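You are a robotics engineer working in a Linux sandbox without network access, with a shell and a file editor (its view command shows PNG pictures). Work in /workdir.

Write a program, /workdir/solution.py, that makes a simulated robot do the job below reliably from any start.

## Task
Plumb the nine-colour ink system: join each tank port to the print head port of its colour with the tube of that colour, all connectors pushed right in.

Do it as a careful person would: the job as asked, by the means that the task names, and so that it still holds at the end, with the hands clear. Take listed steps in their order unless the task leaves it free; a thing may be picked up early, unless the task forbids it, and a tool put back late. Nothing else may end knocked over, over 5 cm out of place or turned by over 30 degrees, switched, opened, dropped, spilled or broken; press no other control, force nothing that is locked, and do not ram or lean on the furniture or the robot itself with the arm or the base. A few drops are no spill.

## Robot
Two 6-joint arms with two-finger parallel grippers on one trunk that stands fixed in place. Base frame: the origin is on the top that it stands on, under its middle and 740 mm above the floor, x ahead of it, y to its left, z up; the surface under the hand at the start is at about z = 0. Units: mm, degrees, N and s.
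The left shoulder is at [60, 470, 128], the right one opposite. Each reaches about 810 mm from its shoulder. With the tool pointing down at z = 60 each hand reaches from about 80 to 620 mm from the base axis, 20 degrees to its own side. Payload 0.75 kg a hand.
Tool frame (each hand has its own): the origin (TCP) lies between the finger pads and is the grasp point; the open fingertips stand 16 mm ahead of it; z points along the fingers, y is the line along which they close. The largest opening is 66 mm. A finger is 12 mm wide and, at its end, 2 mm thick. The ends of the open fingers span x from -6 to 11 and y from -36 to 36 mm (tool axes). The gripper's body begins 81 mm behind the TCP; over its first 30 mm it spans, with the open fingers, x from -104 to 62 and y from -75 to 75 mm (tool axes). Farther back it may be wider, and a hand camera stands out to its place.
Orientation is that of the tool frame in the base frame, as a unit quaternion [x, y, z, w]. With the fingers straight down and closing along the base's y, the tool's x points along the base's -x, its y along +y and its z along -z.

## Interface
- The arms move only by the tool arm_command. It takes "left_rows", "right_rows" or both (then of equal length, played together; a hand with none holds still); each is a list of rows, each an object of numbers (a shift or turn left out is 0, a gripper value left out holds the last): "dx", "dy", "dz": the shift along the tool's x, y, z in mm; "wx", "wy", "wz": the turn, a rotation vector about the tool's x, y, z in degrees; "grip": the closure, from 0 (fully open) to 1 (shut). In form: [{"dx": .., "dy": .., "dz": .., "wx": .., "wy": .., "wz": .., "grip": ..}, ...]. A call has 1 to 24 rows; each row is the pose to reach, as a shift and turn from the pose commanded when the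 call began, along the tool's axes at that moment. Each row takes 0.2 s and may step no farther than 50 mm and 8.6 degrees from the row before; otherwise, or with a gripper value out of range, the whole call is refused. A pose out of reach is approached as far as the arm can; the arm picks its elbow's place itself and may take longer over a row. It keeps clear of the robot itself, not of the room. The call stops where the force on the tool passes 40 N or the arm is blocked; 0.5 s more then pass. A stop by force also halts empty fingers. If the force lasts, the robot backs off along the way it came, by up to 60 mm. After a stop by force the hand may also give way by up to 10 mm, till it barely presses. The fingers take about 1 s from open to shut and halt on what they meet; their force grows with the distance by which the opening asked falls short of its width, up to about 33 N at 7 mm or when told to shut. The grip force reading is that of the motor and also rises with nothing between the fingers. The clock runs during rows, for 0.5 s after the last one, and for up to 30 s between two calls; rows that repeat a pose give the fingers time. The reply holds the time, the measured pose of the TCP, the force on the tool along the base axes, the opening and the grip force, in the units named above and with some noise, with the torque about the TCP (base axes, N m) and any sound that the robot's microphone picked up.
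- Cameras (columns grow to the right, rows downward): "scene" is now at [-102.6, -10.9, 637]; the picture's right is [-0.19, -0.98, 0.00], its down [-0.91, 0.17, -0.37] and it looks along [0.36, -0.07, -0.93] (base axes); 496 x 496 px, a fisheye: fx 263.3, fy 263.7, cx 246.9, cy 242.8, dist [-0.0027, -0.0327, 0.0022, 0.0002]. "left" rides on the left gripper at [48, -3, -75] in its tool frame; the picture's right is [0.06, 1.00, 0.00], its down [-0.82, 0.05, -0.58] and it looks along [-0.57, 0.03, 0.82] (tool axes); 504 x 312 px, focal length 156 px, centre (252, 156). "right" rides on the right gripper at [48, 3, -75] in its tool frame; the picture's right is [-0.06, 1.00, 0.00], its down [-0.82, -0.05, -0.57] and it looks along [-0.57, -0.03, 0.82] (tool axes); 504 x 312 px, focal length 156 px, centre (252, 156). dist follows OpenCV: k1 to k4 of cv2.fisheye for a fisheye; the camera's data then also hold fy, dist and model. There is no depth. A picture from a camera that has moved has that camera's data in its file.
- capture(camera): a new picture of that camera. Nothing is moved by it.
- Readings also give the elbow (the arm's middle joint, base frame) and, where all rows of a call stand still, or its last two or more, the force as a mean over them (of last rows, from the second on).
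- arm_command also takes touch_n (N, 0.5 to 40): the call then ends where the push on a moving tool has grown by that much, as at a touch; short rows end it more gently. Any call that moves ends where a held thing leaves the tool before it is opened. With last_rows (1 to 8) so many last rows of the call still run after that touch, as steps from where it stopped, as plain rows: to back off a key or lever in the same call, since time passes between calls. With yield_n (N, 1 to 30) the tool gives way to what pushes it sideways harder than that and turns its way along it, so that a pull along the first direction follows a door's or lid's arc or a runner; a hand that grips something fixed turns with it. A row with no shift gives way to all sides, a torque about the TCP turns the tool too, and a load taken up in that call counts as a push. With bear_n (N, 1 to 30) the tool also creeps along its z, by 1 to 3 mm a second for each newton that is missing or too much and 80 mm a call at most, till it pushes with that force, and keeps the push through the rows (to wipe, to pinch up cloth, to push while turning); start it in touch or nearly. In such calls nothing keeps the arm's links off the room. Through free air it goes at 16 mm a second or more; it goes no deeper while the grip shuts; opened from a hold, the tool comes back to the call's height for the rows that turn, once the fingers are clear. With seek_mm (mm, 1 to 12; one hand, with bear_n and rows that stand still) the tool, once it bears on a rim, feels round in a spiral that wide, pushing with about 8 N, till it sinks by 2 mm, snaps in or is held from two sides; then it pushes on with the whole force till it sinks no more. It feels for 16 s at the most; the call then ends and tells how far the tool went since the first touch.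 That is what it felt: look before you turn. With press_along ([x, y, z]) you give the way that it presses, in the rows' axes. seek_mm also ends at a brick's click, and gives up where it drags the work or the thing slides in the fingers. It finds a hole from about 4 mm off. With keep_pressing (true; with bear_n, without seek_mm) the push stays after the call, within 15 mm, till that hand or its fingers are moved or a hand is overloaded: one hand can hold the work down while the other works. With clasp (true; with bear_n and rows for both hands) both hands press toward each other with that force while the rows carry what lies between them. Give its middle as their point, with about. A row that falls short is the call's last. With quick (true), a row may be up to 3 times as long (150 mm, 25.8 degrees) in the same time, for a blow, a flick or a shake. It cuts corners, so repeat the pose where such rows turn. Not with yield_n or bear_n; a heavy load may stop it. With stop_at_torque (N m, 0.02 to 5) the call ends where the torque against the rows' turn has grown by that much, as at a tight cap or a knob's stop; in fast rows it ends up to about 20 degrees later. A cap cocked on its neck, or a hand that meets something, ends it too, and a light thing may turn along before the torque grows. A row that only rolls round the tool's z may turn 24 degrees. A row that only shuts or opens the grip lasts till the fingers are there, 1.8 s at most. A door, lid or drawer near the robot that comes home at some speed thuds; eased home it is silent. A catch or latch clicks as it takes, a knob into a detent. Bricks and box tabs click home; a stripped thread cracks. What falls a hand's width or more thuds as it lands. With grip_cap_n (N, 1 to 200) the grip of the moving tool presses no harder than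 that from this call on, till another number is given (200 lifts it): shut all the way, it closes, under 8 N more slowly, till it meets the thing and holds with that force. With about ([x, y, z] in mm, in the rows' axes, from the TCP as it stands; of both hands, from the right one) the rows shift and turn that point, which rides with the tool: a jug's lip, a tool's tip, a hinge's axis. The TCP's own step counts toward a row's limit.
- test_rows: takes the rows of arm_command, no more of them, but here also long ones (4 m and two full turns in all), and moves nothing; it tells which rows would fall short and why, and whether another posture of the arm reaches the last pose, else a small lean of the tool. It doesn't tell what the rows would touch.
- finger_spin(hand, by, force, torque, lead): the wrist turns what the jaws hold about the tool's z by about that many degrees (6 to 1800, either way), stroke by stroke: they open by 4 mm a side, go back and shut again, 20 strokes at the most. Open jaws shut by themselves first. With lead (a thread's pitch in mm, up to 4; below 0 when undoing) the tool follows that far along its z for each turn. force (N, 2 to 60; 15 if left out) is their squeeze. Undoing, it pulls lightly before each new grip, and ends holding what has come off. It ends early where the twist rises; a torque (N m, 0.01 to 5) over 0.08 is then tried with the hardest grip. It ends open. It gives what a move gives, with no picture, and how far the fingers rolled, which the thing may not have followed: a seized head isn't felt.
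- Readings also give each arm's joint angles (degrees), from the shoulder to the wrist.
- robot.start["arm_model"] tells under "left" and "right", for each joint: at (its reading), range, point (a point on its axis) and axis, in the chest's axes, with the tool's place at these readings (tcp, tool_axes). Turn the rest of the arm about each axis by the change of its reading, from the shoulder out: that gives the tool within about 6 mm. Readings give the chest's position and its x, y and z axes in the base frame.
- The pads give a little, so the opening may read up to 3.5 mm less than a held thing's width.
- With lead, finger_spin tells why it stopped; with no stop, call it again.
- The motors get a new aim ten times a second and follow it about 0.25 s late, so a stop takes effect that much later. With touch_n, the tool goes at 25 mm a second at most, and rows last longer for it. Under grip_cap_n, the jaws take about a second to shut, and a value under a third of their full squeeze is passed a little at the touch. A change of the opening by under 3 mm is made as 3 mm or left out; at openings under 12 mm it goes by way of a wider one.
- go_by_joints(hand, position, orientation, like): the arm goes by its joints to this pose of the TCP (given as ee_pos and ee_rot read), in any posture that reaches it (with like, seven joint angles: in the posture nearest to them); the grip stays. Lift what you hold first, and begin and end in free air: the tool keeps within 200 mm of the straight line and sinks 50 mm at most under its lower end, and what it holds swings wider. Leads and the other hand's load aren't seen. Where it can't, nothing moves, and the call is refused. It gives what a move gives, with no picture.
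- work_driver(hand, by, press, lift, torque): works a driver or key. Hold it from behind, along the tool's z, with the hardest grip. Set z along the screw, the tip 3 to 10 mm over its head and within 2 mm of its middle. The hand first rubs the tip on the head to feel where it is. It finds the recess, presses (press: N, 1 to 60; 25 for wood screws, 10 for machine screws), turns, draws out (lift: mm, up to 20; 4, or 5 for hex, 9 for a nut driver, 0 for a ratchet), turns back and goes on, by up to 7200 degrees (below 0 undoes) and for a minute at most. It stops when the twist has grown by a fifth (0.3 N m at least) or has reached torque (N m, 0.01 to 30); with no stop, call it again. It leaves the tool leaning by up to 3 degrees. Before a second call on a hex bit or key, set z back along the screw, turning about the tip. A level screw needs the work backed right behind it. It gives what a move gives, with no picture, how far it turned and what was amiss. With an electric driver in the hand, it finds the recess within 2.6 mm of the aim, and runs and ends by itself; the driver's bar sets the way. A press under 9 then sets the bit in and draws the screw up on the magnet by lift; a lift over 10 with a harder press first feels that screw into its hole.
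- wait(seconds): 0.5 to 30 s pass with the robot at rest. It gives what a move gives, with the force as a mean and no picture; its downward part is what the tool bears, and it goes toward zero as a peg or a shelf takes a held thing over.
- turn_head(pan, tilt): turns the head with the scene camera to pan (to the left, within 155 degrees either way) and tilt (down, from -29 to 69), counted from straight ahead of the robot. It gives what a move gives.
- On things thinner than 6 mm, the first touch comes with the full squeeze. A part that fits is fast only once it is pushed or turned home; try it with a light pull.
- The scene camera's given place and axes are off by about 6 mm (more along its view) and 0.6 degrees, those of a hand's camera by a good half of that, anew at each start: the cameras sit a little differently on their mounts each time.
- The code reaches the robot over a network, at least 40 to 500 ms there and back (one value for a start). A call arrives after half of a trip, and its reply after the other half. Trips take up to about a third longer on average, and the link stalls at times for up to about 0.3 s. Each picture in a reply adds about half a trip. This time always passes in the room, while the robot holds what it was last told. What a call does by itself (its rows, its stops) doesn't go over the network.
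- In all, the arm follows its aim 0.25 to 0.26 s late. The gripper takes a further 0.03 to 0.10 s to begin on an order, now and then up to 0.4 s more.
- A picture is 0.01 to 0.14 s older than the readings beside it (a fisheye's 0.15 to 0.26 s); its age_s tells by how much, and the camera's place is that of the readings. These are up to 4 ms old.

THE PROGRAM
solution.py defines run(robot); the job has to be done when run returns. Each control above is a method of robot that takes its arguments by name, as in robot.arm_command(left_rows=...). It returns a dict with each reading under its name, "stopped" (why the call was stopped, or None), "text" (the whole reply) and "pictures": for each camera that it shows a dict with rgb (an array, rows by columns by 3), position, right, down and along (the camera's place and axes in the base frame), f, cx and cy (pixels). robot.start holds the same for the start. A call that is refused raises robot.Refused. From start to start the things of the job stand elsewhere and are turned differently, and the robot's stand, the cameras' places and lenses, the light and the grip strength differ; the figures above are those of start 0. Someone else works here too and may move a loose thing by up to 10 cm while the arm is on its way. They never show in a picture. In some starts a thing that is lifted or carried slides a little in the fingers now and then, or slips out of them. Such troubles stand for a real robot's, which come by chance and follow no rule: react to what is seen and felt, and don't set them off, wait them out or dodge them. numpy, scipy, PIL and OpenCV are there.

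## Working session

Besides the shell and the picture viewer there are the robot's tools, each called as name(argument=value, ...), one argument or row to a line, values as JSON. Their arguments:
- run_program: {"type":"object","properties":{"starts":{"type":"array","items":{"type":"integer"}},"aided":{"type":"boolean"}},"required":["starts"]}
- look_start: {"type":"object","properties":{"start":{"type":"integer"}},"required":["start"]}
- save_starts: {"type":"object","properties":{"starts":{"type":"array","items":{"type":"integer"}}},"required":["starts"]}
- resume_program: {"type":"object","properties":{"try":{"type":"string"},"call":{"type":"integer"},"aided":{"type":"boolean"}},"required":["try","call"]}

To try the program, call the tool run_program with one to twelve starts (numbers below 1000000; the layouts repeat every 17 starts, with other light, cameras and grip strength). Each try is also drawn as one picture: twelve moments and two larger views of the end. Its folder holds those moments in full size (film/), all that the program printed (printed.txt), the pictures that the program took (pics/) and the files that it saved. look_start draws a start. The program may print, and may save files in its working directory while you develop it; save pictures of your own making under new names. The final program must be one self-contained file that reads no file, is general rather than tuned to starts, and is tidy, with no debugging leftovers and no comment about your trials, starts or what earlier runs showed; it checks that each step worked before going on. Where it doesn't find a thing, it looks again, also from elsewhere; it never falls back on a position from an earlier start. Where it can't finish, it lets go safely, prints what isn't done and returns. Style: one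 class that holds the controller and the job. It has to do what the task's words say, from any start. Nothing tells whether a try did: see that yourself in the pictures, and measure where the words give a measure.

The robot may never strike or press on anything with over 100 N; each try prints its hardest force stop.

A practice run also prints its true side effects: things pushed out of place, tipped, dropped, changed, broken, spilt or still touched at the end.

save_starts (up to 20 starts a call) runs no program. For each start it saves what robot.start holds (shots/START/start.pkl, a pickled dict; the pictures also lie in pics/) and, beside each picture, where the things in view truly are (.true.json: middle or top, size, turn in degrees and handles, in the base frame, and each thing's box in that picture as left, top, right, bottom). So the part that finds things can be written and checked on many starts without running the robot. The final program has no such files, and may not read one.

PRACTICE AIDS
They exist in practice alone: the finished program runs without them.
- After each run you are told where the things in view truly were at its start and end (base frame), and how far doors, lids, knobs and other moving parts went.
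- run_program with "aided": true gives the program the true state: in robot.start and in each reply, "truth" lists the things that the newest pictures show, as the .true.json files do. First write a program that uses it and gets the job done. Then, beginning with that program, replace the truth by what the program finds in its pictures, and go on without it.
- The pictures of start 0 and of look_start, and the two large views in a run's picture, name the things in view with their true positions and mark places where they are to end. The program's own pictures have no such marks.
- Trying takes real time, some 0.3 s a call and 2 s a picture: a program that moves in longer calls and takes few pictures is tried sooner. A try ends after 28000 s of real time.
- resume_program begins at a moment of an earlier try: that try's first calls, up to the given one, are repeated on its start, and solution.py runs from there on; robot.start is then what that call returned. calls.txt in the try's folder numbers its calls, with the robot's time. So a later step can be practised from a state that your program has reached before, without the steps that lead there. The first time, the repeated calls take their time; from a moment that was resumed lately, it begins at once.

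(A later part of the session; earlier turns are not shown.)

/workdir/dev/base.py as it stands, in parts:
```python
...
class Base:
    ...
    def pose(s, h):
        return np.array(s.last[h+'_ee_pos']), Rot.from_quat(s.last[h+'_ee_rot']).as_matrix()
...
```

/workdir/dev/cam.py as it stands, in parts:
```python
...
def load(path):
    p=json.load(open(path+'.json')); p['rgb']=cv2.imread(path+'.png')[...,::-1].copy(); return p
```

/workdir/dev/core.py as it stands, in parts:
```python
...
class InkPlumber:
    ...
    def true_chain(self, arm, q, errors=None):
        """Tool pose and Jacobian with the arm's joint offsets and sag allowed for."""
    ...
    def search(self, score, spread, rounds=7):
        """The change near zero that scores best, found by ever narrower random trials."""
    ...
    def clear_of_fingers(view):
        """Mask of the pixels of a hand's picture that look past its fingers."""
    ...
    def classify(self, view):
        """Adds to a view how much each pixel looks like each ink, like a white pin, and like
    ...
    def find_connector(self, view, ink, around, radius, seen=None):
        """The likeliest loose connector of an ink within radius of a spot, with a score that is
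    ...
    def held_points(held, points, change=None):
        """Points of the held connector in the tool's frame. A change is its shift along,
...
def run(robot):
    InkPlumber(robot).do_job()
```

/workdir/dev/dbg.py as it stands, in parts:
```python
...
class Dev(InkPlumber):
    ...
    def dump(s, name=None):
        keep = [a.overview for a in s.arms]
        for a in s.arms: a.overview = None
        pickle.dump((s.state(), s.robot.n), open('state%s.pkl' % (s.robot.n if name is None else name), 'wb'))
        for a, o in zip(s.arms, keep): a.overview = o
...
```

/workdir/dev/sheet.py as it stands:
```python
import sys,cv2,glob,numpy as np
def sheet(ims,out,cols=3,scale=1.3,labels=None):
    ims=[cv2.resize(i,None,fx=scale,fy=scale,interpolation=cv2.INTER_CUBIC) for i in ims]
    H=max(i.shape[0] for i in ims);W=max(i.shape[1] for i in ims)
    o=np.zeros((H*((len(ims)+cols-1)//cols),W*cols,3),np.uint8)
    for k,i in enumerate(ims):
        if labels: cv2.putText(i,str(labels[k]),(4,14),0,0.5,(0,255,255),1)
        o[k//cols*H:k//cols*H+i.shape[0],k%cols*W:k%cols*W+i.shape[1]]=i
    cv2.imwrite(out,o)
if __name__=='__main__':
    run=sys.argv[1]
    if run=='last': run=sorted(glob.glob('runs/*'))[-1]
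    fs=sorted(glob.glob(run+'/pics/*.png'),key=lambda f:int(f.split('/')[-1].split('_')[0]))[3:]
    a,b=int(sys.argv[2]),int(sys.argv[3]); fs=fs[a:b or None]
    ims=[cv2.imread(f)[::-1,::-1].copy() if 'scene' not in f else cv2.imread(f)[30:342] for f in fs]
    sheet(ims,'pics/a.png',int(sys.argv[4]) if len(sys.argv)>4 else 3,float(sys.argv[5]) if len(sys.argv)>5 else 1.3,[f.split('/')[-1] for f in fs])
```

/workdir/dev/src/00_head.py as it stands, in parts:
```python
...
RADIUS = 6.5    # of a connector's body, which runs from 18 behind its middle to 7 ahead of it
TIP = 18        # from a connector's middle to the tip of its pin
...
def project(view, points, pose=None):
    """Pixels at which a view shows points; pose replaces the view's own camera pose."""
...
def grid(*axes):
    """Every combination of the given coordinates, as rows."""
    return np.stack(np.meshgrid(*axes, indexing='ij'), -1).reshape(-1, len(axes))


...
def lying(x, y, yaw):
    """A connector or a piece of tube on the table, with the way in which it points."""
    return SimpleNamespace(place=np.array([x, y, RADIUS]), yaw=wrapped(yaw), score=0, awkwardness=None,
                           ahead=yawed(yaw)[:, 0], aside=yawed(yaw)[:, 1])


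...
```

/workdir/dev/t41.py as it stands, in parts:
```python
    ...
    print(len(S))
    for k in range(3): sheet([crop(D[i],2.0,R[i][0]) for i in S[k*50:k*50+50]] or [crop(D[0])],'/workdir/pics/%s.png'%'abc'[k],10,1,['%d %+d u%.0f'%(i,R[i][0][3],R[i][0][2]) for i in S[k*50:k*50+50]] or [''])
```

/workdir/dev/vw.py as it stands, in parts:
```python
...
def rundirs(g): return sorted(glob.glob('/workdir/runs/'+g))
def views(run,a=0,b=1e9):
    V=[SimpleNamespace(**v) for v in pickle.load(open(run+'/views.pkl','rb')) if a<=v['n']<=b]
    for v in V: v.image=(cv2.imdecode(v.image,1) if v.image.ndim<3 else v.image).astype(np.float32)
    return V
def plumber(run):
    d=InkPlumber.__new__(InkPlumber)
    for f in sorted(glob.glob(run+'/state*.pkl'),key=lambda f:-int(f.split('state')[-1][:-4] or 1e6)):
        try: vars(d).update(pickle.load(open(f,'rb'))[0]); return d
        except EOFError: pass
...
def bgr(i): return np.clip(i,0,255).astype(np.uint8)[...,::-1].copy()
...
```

View /workdir/pics/a.png

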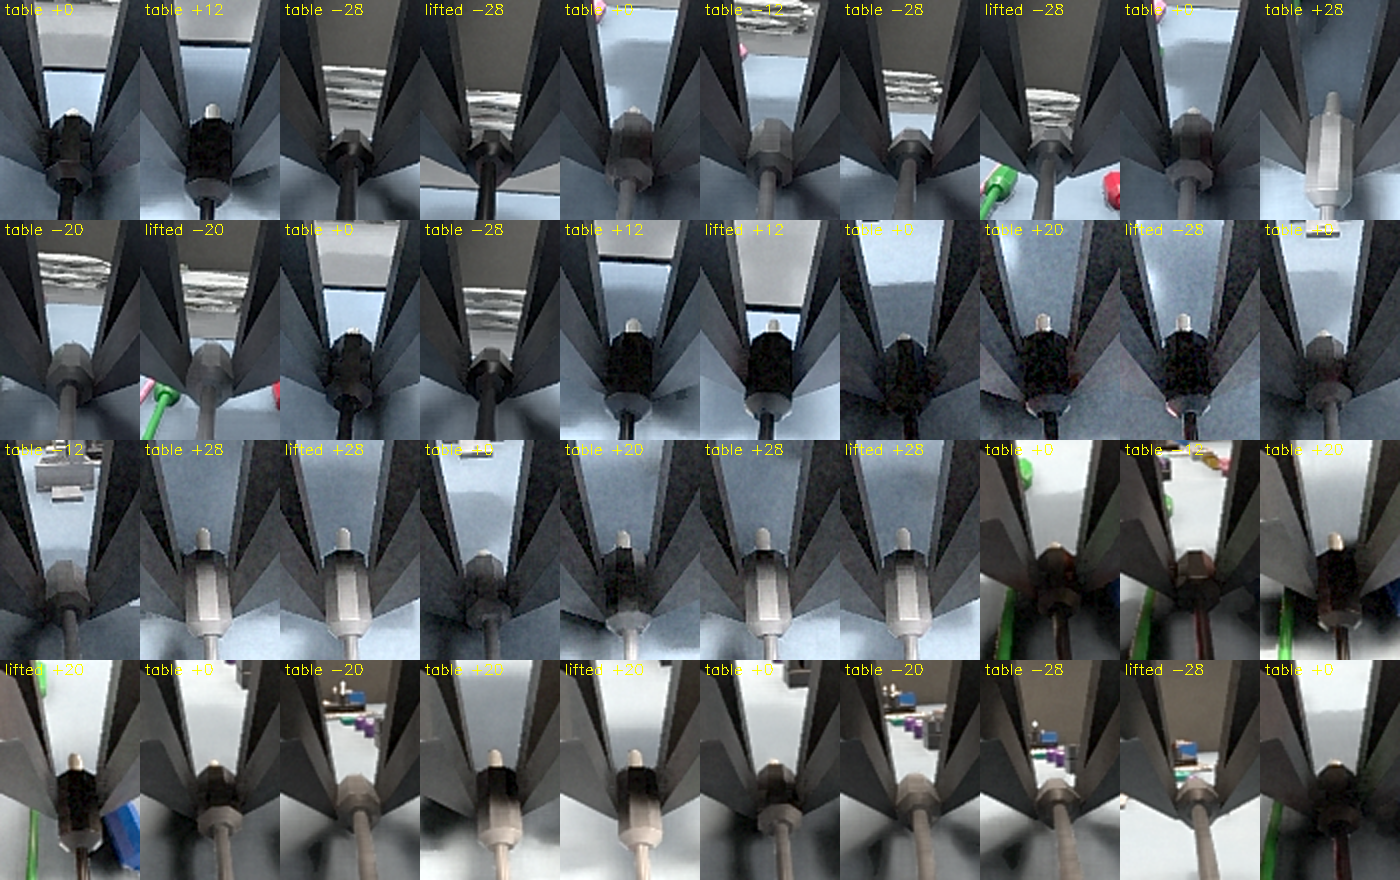

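```bash
cd /workdir/dev && cat > t44.py <<'E'
from vw import *
from multiprocessing import Pool
D=pickle.load(open('pitch.pkl','rb'))
class P(InkPlumber):
    def __init__(s): pass
    def camera_on_tool(self, view):
        place, axes, _ = self.true_chain(view.arm, view.q)
        return axes.T @ (view.pose[0] - place), axes.T @ view.pose[1]
    def silhouette(self, view, held):
        camera = self.camera_on_tool(view)
        angles = np.arange(8) * np.pi / 4 + np.pi / 8
        rod = lambda radius, *ends: np.concatenate([np.c_[0 * angles + end, radius * np.cos(angles), radius * np.sin(angles)] for end in ends])
        changes = grid(np.arange(-14, 15.), [0], [0], np.arange(-40, 41, 4), [0])
        changes[:, 2] = 12 * np.abs(np.sin(np.radians(changes[:, 3])))
        corner = np.int32(view.centre) - [30, 60]
        window = np.s_[corner[1]:corner[1] + 110, corner[0]:corner[0] + 60]
        inks, clear = view.inks[window], self.clear_of_fingers(view)[window]
        gains = 0, clear * (inks[..., [1, -1]].max(-1) - TH) * PW, clear * (inks[..., held.ink] - TH)
        outlines = [np.int32(16 * (project(view, self.held_points(held, part, changes), camera) - corner)) for part in (rod(2.3, 9, TIP - .5), rod(RADIUS, -14.3, 9.3))]
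        merit = -np.abs(changes[:, 3]) * PP - np.abs(changes[:, 0]) * 1
        for i, hulls in enumerate(zip(*outlines)):
            labels = np.zeros(clear.shape, np.uint8)
            for label, hull in enumerate(hulls, 1):
                cv2.fillConvexPoly(labels, cv2.convexHull(hull), label, shift=4)
            merit[i] += np.choose(labels, gains).sum()
        c=changes[merit.argmax()]; i=merit.argmax()
        self.dbg=np.dstack([gains[2]+.5,gains[2]+.5,gains[1]/PW+.5]),[cv2.convexHull(o[i]) for o in outlines],window
        return c, merit.max()-merit[np.abs(changes[:,3])<5].max()
TH,PW,PP=.4,1.5,.4
def one(i):
    v=SimpleNamespace(**vars(D[i])); v.image=v.image.astype(np.float32); p=P(); p.classify(v)
    c,m=p.silhouette(v,v.held); g,h,w=p.dbg
    im=v.image[w]; im=bgr(255*(im/np.percentile(im,99.8)).clip(0,1)**.7); out=[]
    for k in (im,bgr(g*255)):
        k=cv2.resize(k,None,fx=2,fy=2,interpolation=cv2.INTER_CUBIC)
        cv2.polylines(k,[x*2+8 for x in h],True,(0,255,0),1,cv2.LINE_AA,4); out.append(k[::-1,::-1][:,25:-25])
    return c,m,np.hstack(out)
if __name__=='__main__':
    with Pool(2) as p: R=p.map(one,range(len(D)),8)
    for by in('table','lifted'):
      for dull in (0,1):
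        for t in (-28,-20,-12,0,12,20,28):
            X=[r for v,r in zip(D,R) if v.by==by and v.pitch==t and (v.ink<2)==dull]
            if X: print(by,'dull' if dull else 'col ',t,np.sort([int(x[0][3]) for x in X]),'along',np.median([x[0][0] for x in X]))
    S=[i for i,v in enumerate(D) if v.by=='table' and abs(R[i][0][3]-v.pitch)>7][:40]
    sheet([R[i][2] for i in S],'/workdir/pics/a.png',10,1,['%s %+d>%+d m%d'%(D[i].run[-2:],D[i].pitch,R[i][0][3],R[i][1]) for i in S])
E
time OMP_NUM_THREADS=1 python3 t44.py
```

```text
table col  -28 [-32 -32 -28 -28 -24  -4   0   0   8  12  32  40] along -11.0
table col  -20 [-24 -24 -24 -24 -24 -16 -16  -8  -4   0] along -7.5
table col  -12 [-20 -16 -12 -12  -8  -8  -4   0   0   0  40] along -6.0
table col  0 [-4  0  0  0  0  0  0  0  0  0  0  0  0  0  0  0  0  0  0  0  0  0  0  0  0  4  4  4  4  4  4  4  8] along -3.0
table col  12 [ 4  4  8  8 12 12 12 12 12] along -5.0
table col  20 [ 8 12 12 12 12 16 16 16 24 28] along -9.0
table col  28 [ 8 12 12 12 12 12 12 16 16 20 20] along -8.0
table dull -28 [-40 -40 -36 -36 -36 -32 -32 -28  40  40  40  40  40] along -8.0
table dull -20 [-40 -40 -36 -36 -28 -24 -24 -20 -20  40] along -9.5
table dull -12 [-40 -36 -36 -36 -36 -36 -28 -24 -20 -20 -16 -16  -8] along -9.0
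table dull 0 [-36 -36 -36 -32 -28 -24 -24 -12  -4  -4   0   0   0   0   0   0   0   0   0   0   0   0   0   0   0   0   0   0   0   0   0   0   0   0   0   4   4] along -2.0
table dull 12 [-36 -28 -24 -24   0   0   8   8   8   8  12] along -2.0
table dull 20 [-20 -20 -20 -16   8   8  12  16  16  16  16  24  24] along -3.0
table dull 28 [ 0  8  8 16 16 16 20 20 24 24 24 28 32] along -6.0
lifted col  -28 [-32 -24  12  12  12  12] along -13.0
lifted col  -20 [-28 -28 -24 -24 -24 -24 -20  -8  -4   0  40] along -7.0
lifted col  -12 [-24 -12   0  40  40] along -7.0
lifted col  12 [ 4  8 12 40] along -6.5
lifted col  20 [12 16] along -8.0
lifted col  28 [ 8 12 12 12 12] along -9.0
lifted dull -28 [-40 -36   4  12  40  40  40  40] along -2.0
lifted dull -20 [-28 -28  40  40] along -3.5
lifted dull -12 [-36 -24 -20 -20 -12  40] along -5.0
lifted dull 12 [-32   0   4   4   4   4   4] along -3.0
lifted dull 20 [ 4 12 16 16] along -6.5
lifted dull 28 [ 0  8 12 16 20 24 24 28] along -5.5
real	0m31.632s
user	0m55.996s
sys	0m2.555s
```

View /workdir/pics/a.png

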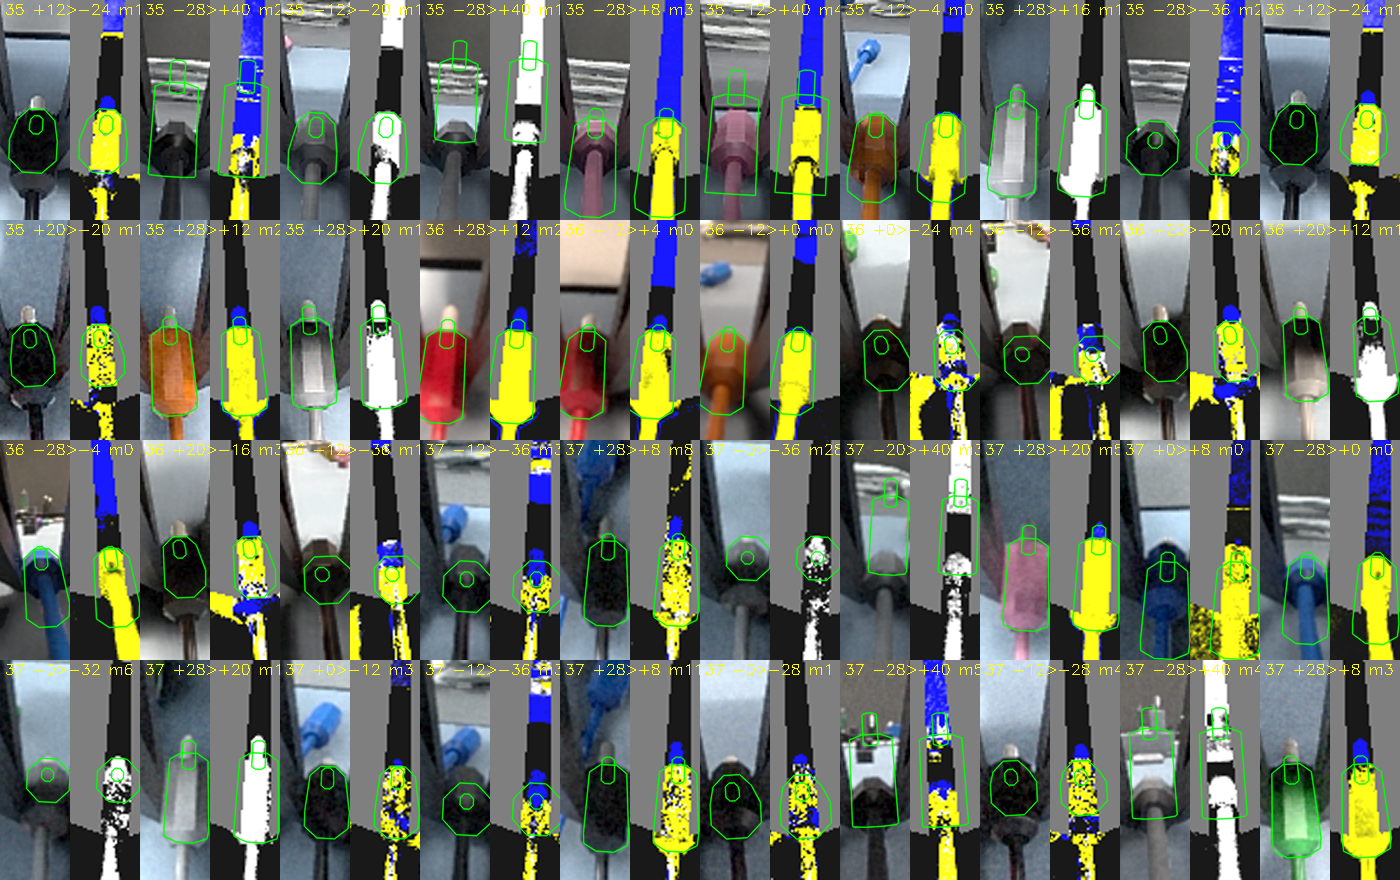

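```bash
cd /workdir/dev && python3 -c "
import json,glob
t=json.load(open(glob.glob('/workdir/shots/0/pics/*scene.true.json')[0]))
print([x for x in (t if isinstance(t,list) else t['things']) if 'connector' in str(x)][:1])"; cat > t45.py <<'E'
from vw import *
H=[]
for run in rundirs('02[2-6]_*'):
    try: d=plumber(run); V=pickle.load(open(run+'/views.pkl','rb'))
    except Exception as e: continue
    for i,v in enumerate(V):
        if v['by'] not in('hover','take_connector') or not v.get('found') or v['found'][-1][3]!=30: continue
        nxt=V[i+1] if i+1<len(V) else {}
        if 'held' not in nxt and not run.endswith('026_start29'): continue
        c=v['found'][-1][1]
        prev=[x['found'][-1][1] for x in V[max(0,i-3):i] if x.get('found') and x['found'][-1][1]]
        if not prev or c is None: continue
        v=dict(v,run=run.split('/')[-1],truth=None,next=nxt.get('held'),nimg=nxt.get('image'),before=prev[-1],plugged={a.name:set() for a in d.arms})
        H.append(v)
    del V
pickle.dump(H,open('hover.pkl','wb')); print(len(H))
E
python3 t45.py; ls -la hover.pkl
```

```text
[{'name': 'yellow tube connector', 'centre': [150.0, 356.0, 6.0], 'size': [14.0, 14.0, 36.0], 'yaw': 6.0, 'tilt': 90, 'foot_top_z': [-3.0, 16.0], 'box': [93, 259, 104, 267]}]
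536
-rw-r--r-- 1 agent agent 230442509 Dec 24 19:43 hover.pkl
```

```bash
cd /workdir/dev && cat > t46.py <<'E'
from vw import *
from multiprocessing import Pool
H=pickle.load(open('hover.pkl','rb'))
REAR,FRONT,END,RB,RP,TH,PW,PP=-17,6.5,17.5,6.1,2.1,.45,2,.6
class P(InkPlumber):
    def __init__(s): s.random=np.random.default_rng(0)
    def fit_pitch(self, view, ink, connector):
        corner = np.int32(project(view, connector.place)) - 45
        inks = cv2.getRectSubPix(np.dstack([view.inks[..., ink], view.inks[..., [1, -1]].max(-1), np.delete(view.inks[...,2:9], ink-2, -1).max(-1) if ink>1 else view.inks[...,2:9].max(-1)]), (91, 91), (corner + 45.).tolist())
        hidden = np.maximum(inks[..., 2], cv2.getRectSubPix(1 - self.clear_of_fingers(view).astype(np.float32), (91, 91), (corner + 45.).tolist()))
        gains = np.float32([0 * hidden, PW * (inks[..., 1] - TH * (1 - hidden)), inks[..., 0] - TH * (1 - hidden)])
        angles = np.arange(8) * np.pi / 4 + np.pi / 8
        rod = lambda radius, *ends: np.concatenate([np.c_[0 * angles + end, radius * np.cos(angles), radius * np.sin(angles)] for end in ends])
        points = np.r_[rod(RP, FRONT, END), rod(RB, REAR, FRONT)]
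        def outlines(changes):
            turns = Rotation.from_euler('ZY', changes[:, 2:] * [1, -1] + [connector.yaw, 0], degrees=True).as_matrix()
            spots = points @ turns.transpose(0, 2, 1)
            spots += np.c_[changes[:, :2] @ [connector.ahead[:2], connector.aside[:2]] + connector.place[:2], .8 - spots[..., 2].min(1)][:, None]
            return np.int32(16 * (project(view, spots) - corner))
        def score(changes):
            merit = -PP * np.abs(changes[:, 3])
            for i, pixels in enumerate(outlines(changes)):
                labels = np.zeros(hidden.shape, np.uint8)
                for label, part in enumerate((pixels[:16], pixels[16:]), 1):
                    cv2.fillConvexPoly(labels, cv2.convexHull(part), label, shift=4)
                merit[i] += gains[1][labels == 1].sum() + gains[2][labels == 2].sum()
            return merit
        c = self.search(score, [5, 1.5, 4, 15], 6)
        o = outlines(c[None])[0]
        self.dbg = np.dstack([gains[2] + .5, gains[2] + .5, gains[1] / PW + .5]), [cv2.convexHull(o[:16]), cv2.convexHull(o[16:])], corner
        return c
def one(i):
    v=SimpleNamespace(**H[i]); v.image=cv2.imdecode(v.image,1).astype(np.float32); p=P(); p.classify(v)
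    p.may_lie_at=lambda view,ink,spots: np.ones(spots.shape[:-1],bool)
    b=v.before; b=lying(*b.place[:2],b.yaw); b.score=1.2
    c=p.find_connector(v,v.ink,b.place,30,b)
    if c is None: return None
    f=p.fit_pitch(v,v.ink,c); g,h,corner=p.dbg
    im=cv2.getRectSubPix(v.image,(91,91),(corner+45.).tolist()); im=bgr(255*(im/np.percentile(im,99.8)).clip(0,1)**.7); out=[]
    for k in (im,bgr(g*255)):
        k=cv2.resize(k,None,fx=2,fy=2,interpolation=cv2.INTER_CUBIC)
        cv2.polylines(k,[x*2+8 for x in h],True,(0,255,0),1,cv2.LINE_AA,4); out.append(k[::-1,::-1][:,62:-62])
    if v.nimg is not None:
        n=cv2.imdecode(v.nimg,1)[109:200,237:267].astype(np.float32); n=bgr(255*(n/np.percentile(n,99.8)).clip(0,1)**.7); out.append(cv2.resize(n,None,fx=2,fy=2,interpolation=cv2.INTER_CUBIC)[::-1,::-1])
    else: out.append(out[0][:,:1].repeat(60,1)*0)
    old=v.found[-1][1]
    return f,c.score,np.hstack(out),(c.place-old.place)@c.ahead
if __name__=='__main__':
    with Pool(2) as p: R=p.map(one,range(len(H)),8)
    pickle.dump(R,open('hover_fit.pkl','wb'))
    N=[i for i,r in enumerate(R) if r and H[i]['next'] and (np.abs(H[i]['next'].change)<[6,2,1,4,4]).all()]
    np.set_printoptions(precision=2)
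    for dull in (0,1):
        X=np.array([np.r_[R[i][0],R[i][3],H[i]['next'].change[[0,3]]] for i in N if (H[i]['ink']<2)==dull]); print(len(X)); print(np.percentile(X,[1,5,25,50,75,95,99],0)); print(np.corrcoef(X[:,3],X[:,6])[0,1],np.corrcoef(X[:,0]+X[:,4],X[:,5])[0,1],np.corrcoef(X[:,4],X[:,5])[0,1])
    S=[i for i,r in enumerate(R) if r and (abs(r[0][3])>7 or (H[i]['next'] and abs(H[i]['next'].change[3])>5))]; print(len(S))
    for k in range(2): sheet([R[i][2] for i in S[k*48:k*48+48]] or [R[0][2]],'/workdir/pics/%s.png'%'ab'[k],8,1,['%s:%d %+d %.1f'%(H[i]['run'].split('start')[1],H[i]['n'],R[i][0][3],R[i][1]) for i in S[k*48:k*48+48]] or [''])
E
time OMP_NUM_THREADS=1 python3 t46.py
```

```text
373
[[-5.22 -0.63 -3.28 -6.56  0.15 -3.49 -2.4 ]
 [-2.24 -0.42 -2.11 -4.07  0.34 -2.59 -1.52]
 [-1.45 -0.16 -0.84 -1.83  0.91 -0.92 -0.58]
 [-0.85 -0.   -0.04 -0.59  1.7   0.02 -0.13]
 [-0.38  0.21  0.71  1.06  2.3   1.13  0.34]
 [ 0.08  0.47  1.87  3.71  3.13  2.66  1.44]
 [ 0.27  0.75  2.94 11.46  3.42  4.1   2.25]]
0.024817046265704298 0.16609233456514458 0.3554677460006196
108
[[-7.18 -0.54 -2.31 -7.56 -0.05 -4.16 -2.79]
 [-3.02 -0.39 -1.86 -4.89  0.12 -2.65 -1.49]
 [-1.21 -0.12 -0.79 -2.04  0.45 -1.35 -0.44]
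 [-0.63  0.05  0.2  -0.96  0.84 -0.19 -0.02]
 [-0.17  0.23  0.81 -0.06  1.59  0.83  0.42]
 [ 0.35  0.54  2.42  3.01  2.94  2.3   1.23]
 [ 0.48  0.78  5.   15.8   3.35  3.43  1.8 ]]
0.12075365165972336 -0.0979138698601333 0.28458170304082814
50
real	1m26.572s
user	2m39.378s
sys	0m7.005s
```

View /workdir/pics/a.png

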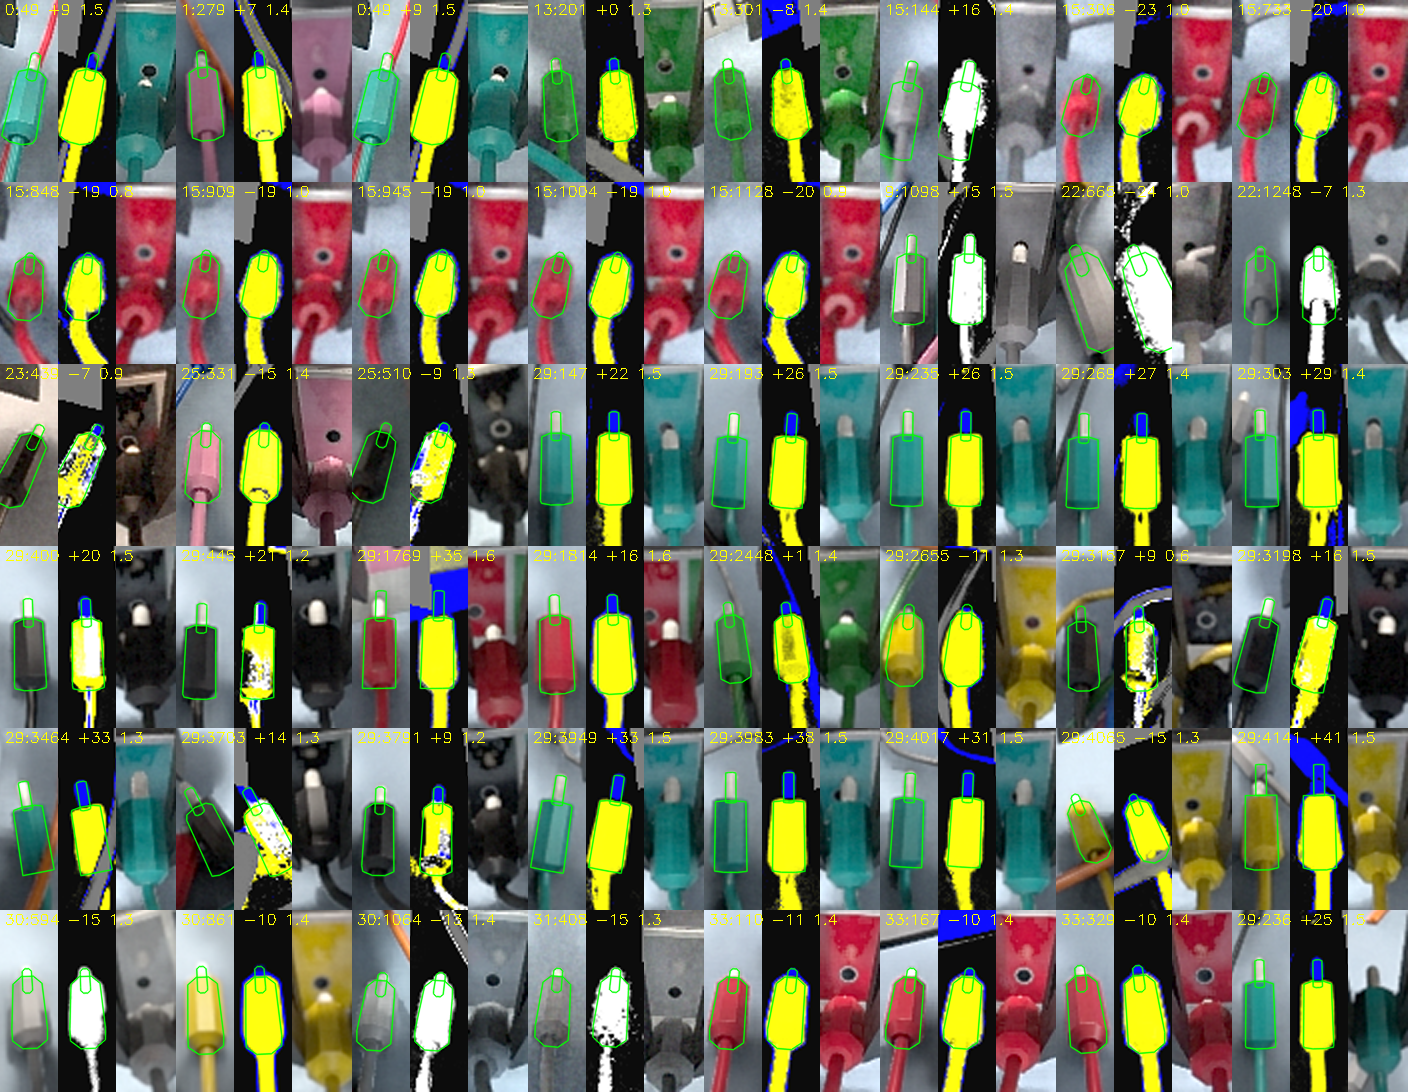

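View /workdir/pics/b.png

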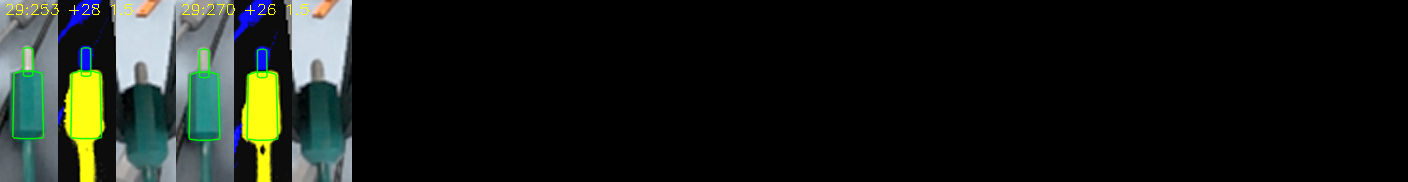

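```bash
cd /workdir/dev; wc -l src/*; cat build.py; cat src/00_head.py src/10_kin.py
```

```text
  139 src/00_head.py
  102 src/10_kin.py
  127 src/20_move.py
  238 src/30_panel.py
  210 src/40_find.py
  228 src/50_grasp.py
  205 src/60_plug.py
  172 src/70_job.py
 1421 total
import sys,glob
src=''.join(open(f).read() for f in sorted(glob.glob('/workdir/dev/src/*.py')))
open('/workdir/dev/core.py','w').write(src)
if len(sys.argv)>1:
    if sys.argv[1]=='final': open('/workdir/solution.py','w').write(src)
    else: open('/workdir/solution.py','w').write(src+'\n\n'+open('/workdir/dev/dbg.py').read()+'\n\n'+open(sys.argv[1]).read())
"""Plumbs a nine-colour ink system: every tube joins the tank and print head ports of its colour.

Lengths are in mm and forces in N. Poses are (position, rotation matrix) in the base frame.
"""
from contextlib import suppress
from itertools import islice
from types import SimpleNamespace

import cv2
import numpy as np
from scipy.optimize import least_squares, linear_sum_assignment
from scipy.spatial.transform import Rotation

# Colours as they look once the light blue table has been balanced to TABLE.
INKS = dict(black=(.16, .16, .18), grey=(.62, .62, .64), blue=(.14, .35, .85),
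            teal=(.15, .72, .68), red=(.85, .15, .22), pink=(1, .6, .78),
            yellow=(1, .88, .15), orange=(1, .5, .15), green=(.2, .65, .22))
NAMES = list(INKS)
RGB = np.array(list(INKS.values()))
TABLE = np.array([.84, 1, 1.14])
CONTRAST = np.log(1.05 / (RGB + .05))  # of a white panel against the colour patch round a port

# For black and grey: the lightness against the table at which doubt begins, and is complete.
SHADES = {NAMES.index('black'): (.45, .8), NAMES.index('grey'): (.8, .45)}
FAINT, CLEAR = .5, .9  # scores at which a connector is worth a look, and is believed

PORT_HEIGHT = 40
TUBE = 585      # length of a tube, between the middles of its connectors
RADIUS = 6.5    # of a connector's body, which runs from 18 behind its middle to 7 ahead of it
TIP = 18        # from a connector's middle to the tip of its pin
TILT = 22       # degrees, at which the fingers' front edges stand upright
OPENING = 24    # of the fingers while the hand looks past them
SNUG = 17       # opening at which they just clear a connector
UP = np.array([0, 0, 1.])

# Of the joints from the shoulder out, in N mm per radian.
STIFFNESS = np.array([140, 400, 350, 55, 125, 15]) * 1000

# Outline of an open fingertip in the tool's x and y, 16 mm ahead of the TCP.
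FINGERTIP = np.array([[-11.5, 39.1], [-0.8, 33.3], [9.2, 33.4], [5.9, 44]])

# Spread of an arm's unknowns: six joint offsets and four sags (degrees), camera turn (degrees),
# tool shift, shoulder height, and the shift and turn of the panel that the arm serves.
ARM_SPREAD = np.array([.7, 1, 1, 2, 2, 4, .5, .5, .5, .5, .4, .4, .4, 2, 2, 2, 3, 15, 15, 2])


def turn(vector):
    """Rotation matrix of a rotation vector in radians."""
    return cv2.Rodrigues(np.asarray(vector, float))[0]


def turn_of(matrix):
    """Rotation vector of a rotation matrix, in radians."""
    skew = (matrix - matrix.T)[[2, 0, 1], [1, 2, 0]] / 2
    sine = np.linalg.norm(skew)
    return skew * (np.arctan2(sine, (np.trace(matrix) - 1) / 2) / sine if sine > 1e-12 else 1)


def yawed(degrees):
    return turn(UP * np.radians(degrees))


def posture(yaw, tilt, lean=0):
    """Fingers down, facing yaw, tips tilted forward and the hand leaning to its right."""
    return Rotation.from_euler('ZXY', [yaw, lean, -tilt], degrees=True).as_matrix() * [-1, 1, -1]


def chroma(colour):
    return colour / (colour.sum(-1, keepdims=True) + 1e-6)


def sample(image, pixels):
    """Values of an image at an array of (column, row) pairs, with a last axis of channels."""
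    grid = pixels.reshape(-1, pixels.shape[-2], 2).astype(np.float32)
    values = cv2.remap(image, grid, None, cv2.INTER_LINEAR, borderMode=cv2.BORDER_REPLICATE)
    return values.reshape(*pixels.shape[:-1], -1)


def project(view, points, pose=None):
    """Pixels at which a view shows points; pose replaces the view's own camera pose."""
    place, axes = pose or view.pose
    rays = (points - place) @ axes
    if view.fisheye is None:
        return rays[..., :2] / np.maximum(rays[..., 2:], 1e-3) * view.focus + view.centre
    radius = np.linalg.norm(rays[..., :2], axis=-1, keepdims=True) + 1e-9
    angle = np.arctan2(radius, rays[..., 2:])
    angle = angle * np.polyval([*view.fisheye[::-1], 1], angle ** 2)
    return rays[..., :2] * angle / radius * view.focus + view.centre


def ramp(value, low, high):
    return np.clip((value - low) / (high - low), 0, 1)


def grid(*axes):
    """Every combination of the given coordinates, as rows."""
    return np.stack(np.meshgrid(*axes, indexing='ij'), -1).reshape(-1, len(axes))


def mismatch(step, contrast):
    """How unlike a patch's contrast a step in the logarithm of the colour is."""
    return 4 * ((step - contrast) ** 2).sum(-1) / (contrast ** 2).sum(-1)


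def raised(pose, by):
    return pose[0] + UP * by, pose[1]


def heard(reply, sound):
    return any(line.startswith('heard') and sound in line for line in reply['text'].splitlines())


def wrapped(degrees):
    return (degrees + 180) % 360 - 180


def lying(x, y, yaw):
    """A connector or a piece of tube on the table, with the way in which it points."""
    return SimpleNamespace(place=np.array([x, y, RADIUS]), yaw=wrapped(yaw), score=0, awkwardness=None,
                           ahead=yawed(yaw)[:, 0], aside=yawed(yaw)[:, 1])


class Setback(Exception):
    """A step did not work out and has to be tried afresh."""


class InkPlumber:
    """Controls both arms and their cameras, and does the job with them."""

    def __init__(self, robot):
        self.robot = robot
        self.random = np.random.default_rng(0)
        self.pops, self.troubles = [], {}
        self.arms = [self.describe_arm('left', 1, 'tank'), self.describe_arm('right', -1, 'print head')]
        self.left, self.right = self.arms

    def other(self, arm):
        return self.right if arm is self.left else self.left

    # ---------------------------------------------------------------- kinematics

    def describe_arm(self, name, side, serves):
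        start = self.robot.start
        model, picture = start['arm_model'][name], start['pictures'][name]
        chest = np.array(start['chest position'])
        joints = [i for i, (low, high) in enumerate(model['range']) if high > low]
        axes = np.array(model['axis'])[joints]
        arm = SimpleNamespace(
            name=name, side=side, serves=serves, joints=joints, zero=np.radians(model['at'])[joints],
            limits=np.radians(model['range'])[joints].T,
            points=np.array(model['point'])[joints] + chest,
            axes=axes / np.linalg.norm(axes, axis=1, keepdims=True),
            home=(model['tcp'] + chest, Rotation.from_matrix(model['tool_axes']).as_matrix().T),
            errors=np.zeros(len(ARM_SPREAD)), sightings={}, panel=None, known={}, plugged=set(),
            held=None, snapped=False, overview=None, table=[],
            way=np.zeros(6), trim=np.zeros(3), anchored=False)
        arm.limits[0, 2] = np.radians(13)  # the elbow is straight just short of this
        self.take_readings(arm, start)
        arm.plan = arm.neutral = arm.q
        place, axes = arm.aim = self.chain(arm, arm.q)[:2]
        camera = np.array([picture['right'], picture['down'], picture['along']]).T
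        arm.mount = arm.given_mount = (axes.T @ (picture['position'] - place),
                                       Rotation.from_matrix(axes.T @ camera).as_matrix())
        return arm

    def take_readings(self, arm, reply):
        read = lambda key: np.array(reply[f'{arm.name}_{key}'])
        pose = read('ee_pos'), Rotation.from_quat(read('ee_rot')).as_matrix()
        rough = np.radians(read('joint angles'))[arm.joints]
        arm.q = self.solve(arm, pose, rough, self.chain)[0]
        arm.force, arm.width, arm.squeeze = read('wrist_force'), float(read('grip_width')), read('grasp_force')

    def listen(self, arm, reply):
        """Notes if a connector is heard to snap in, and where the hand was if one comes loose."""
        arm.snapped |= heard(reply, 'snap')
        if heard(reply, 'pop'):
            self.pops.append(self.tool(arm)[0])

    @staticmethod
    def chain(arm, q):
        """Nominal tool pose and Jacobian for joint readings q."""
        axes, shift = np.eye(3), np.zeros(3)
        lines, points = np.empty((2, 6, 3))
        for i, (axis, point, angle) in enumerate(zip(arm.axes, arm.points, q - arm.zero)):
            lines[i], points[i] = axes @ axis, axes @ point + shift
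            axes = axes @ turn(axis * angle)
            shift = points[i] - axes @ point
        place = axes @ arm.home[0] + shift
        levers = place - points
        moments = lines[:, [1, 2, 0]] * levers[:, [2, 0, 1]] - lines[:, [2, 0, 1]] * levers[:, [1, 2, 0]]
        return place, axes @ arm.home[1], np.vstack([moments.T, lines.T])

    def true_chain(self, arm, q, errors=None):
        """Tool pose and Jacobian with the arm's joint offsets and sag allowed for."""
        errors = arm.errors if errors is None else errors
        lever = self.chain(arm, q)[2][2]
        load = np.array([(lever[1] - lever[4]) / 400, (lever[2] - lever[4]) / 300,
                         lever[3] / 200, lever[4] / 200])
        offsets = errors[:6].copy()
        offsets[1:5] += load * errors[6:10]
        place, axes, jacobian = self.chain(arm, q + np.radians(offsets))
        return place + axes @ errors[13:16] + UP * errors[16], axes, jacobian

    def solve(self, arm, pose, q, chain=None):
        """Joint readings near q that give a tool pose, and by how far they miss it."""
        weights = np.array([1, 1, 1, 200, 200, 200])
        for _ in range(40):
            place, axes, jacobian = (chain or self.true_chain)(arm, q)
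            miss = np.r_[pose[0] - place, turn_of(pose[1] @ axes.T)] * weights
            if np.linalg.norm(miss) < .01:
                break
            jacobian = jacobian * weights[:, None]
            jacobian *= np.where(miss @ jacobian < 0, q > arm.limits[0], q < arm.limits[1])
            step = np.linalg.solve(jacobian.T @ jacobian + (4 + miss @ miss / 5) * np.eye(6), miss @ jacobian)
            q = np.clip(q + step * min(1, .3 / np.abs(step).max()), *arm.limits)
        return q, np.linalg.norm(miss)

    def tool(self, arm):
        return self.true_chain(arm, arm.q)[:2]

    def camera(self, arm, q, errors=None):
        errors = arm.errors if errors is None else errors
        place, axes, _ = self.true_chain(arm, q, errors)
        return place + axes @ arm.mount[0], axes @ turn(np.radians(errors[10:13])) @ arm.mount[1]

    def reaches(self, arm, pose):
        """Whether a pose can be taken with room to spare in every joint."""
        q, miss = self.solve(arm, pose, arm.neutral)
        room = np.degrees(np.minimum(q - arm.limits[0], arm.limits[1] - q))
        return miss < .5 and (room > [5, 5, 14, 5, 4, 4]).all()

    def clears_robot(self, arm, pose):
        """Whether the hand keeps clear of the robot's own body at a pose and a little beyond it."""
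        nearest = min((arm.points[0] - pose[0]) * [1, 1, 0], -pose[0] * [1, 1, 0], key=np.linalg.norm)
        if np.linalg.norm(nearest) > 240:
            return True
        beyond = pose[0] + 4 * nearest / np.linalg.norm(nearest) - 7 * UP, pose[1]
        poses = [(np.array([300, 100 + 300 * arm.side, 250]), posture(0, 0)),
                 self.chain(arm, self.solve(arm, beyond, arm.neutral)[0])[:2]]
        return 'row 2' not in self.robot.test_rows(**{arm.name + '_rows': self.rows(arm, poses)})['text']
```

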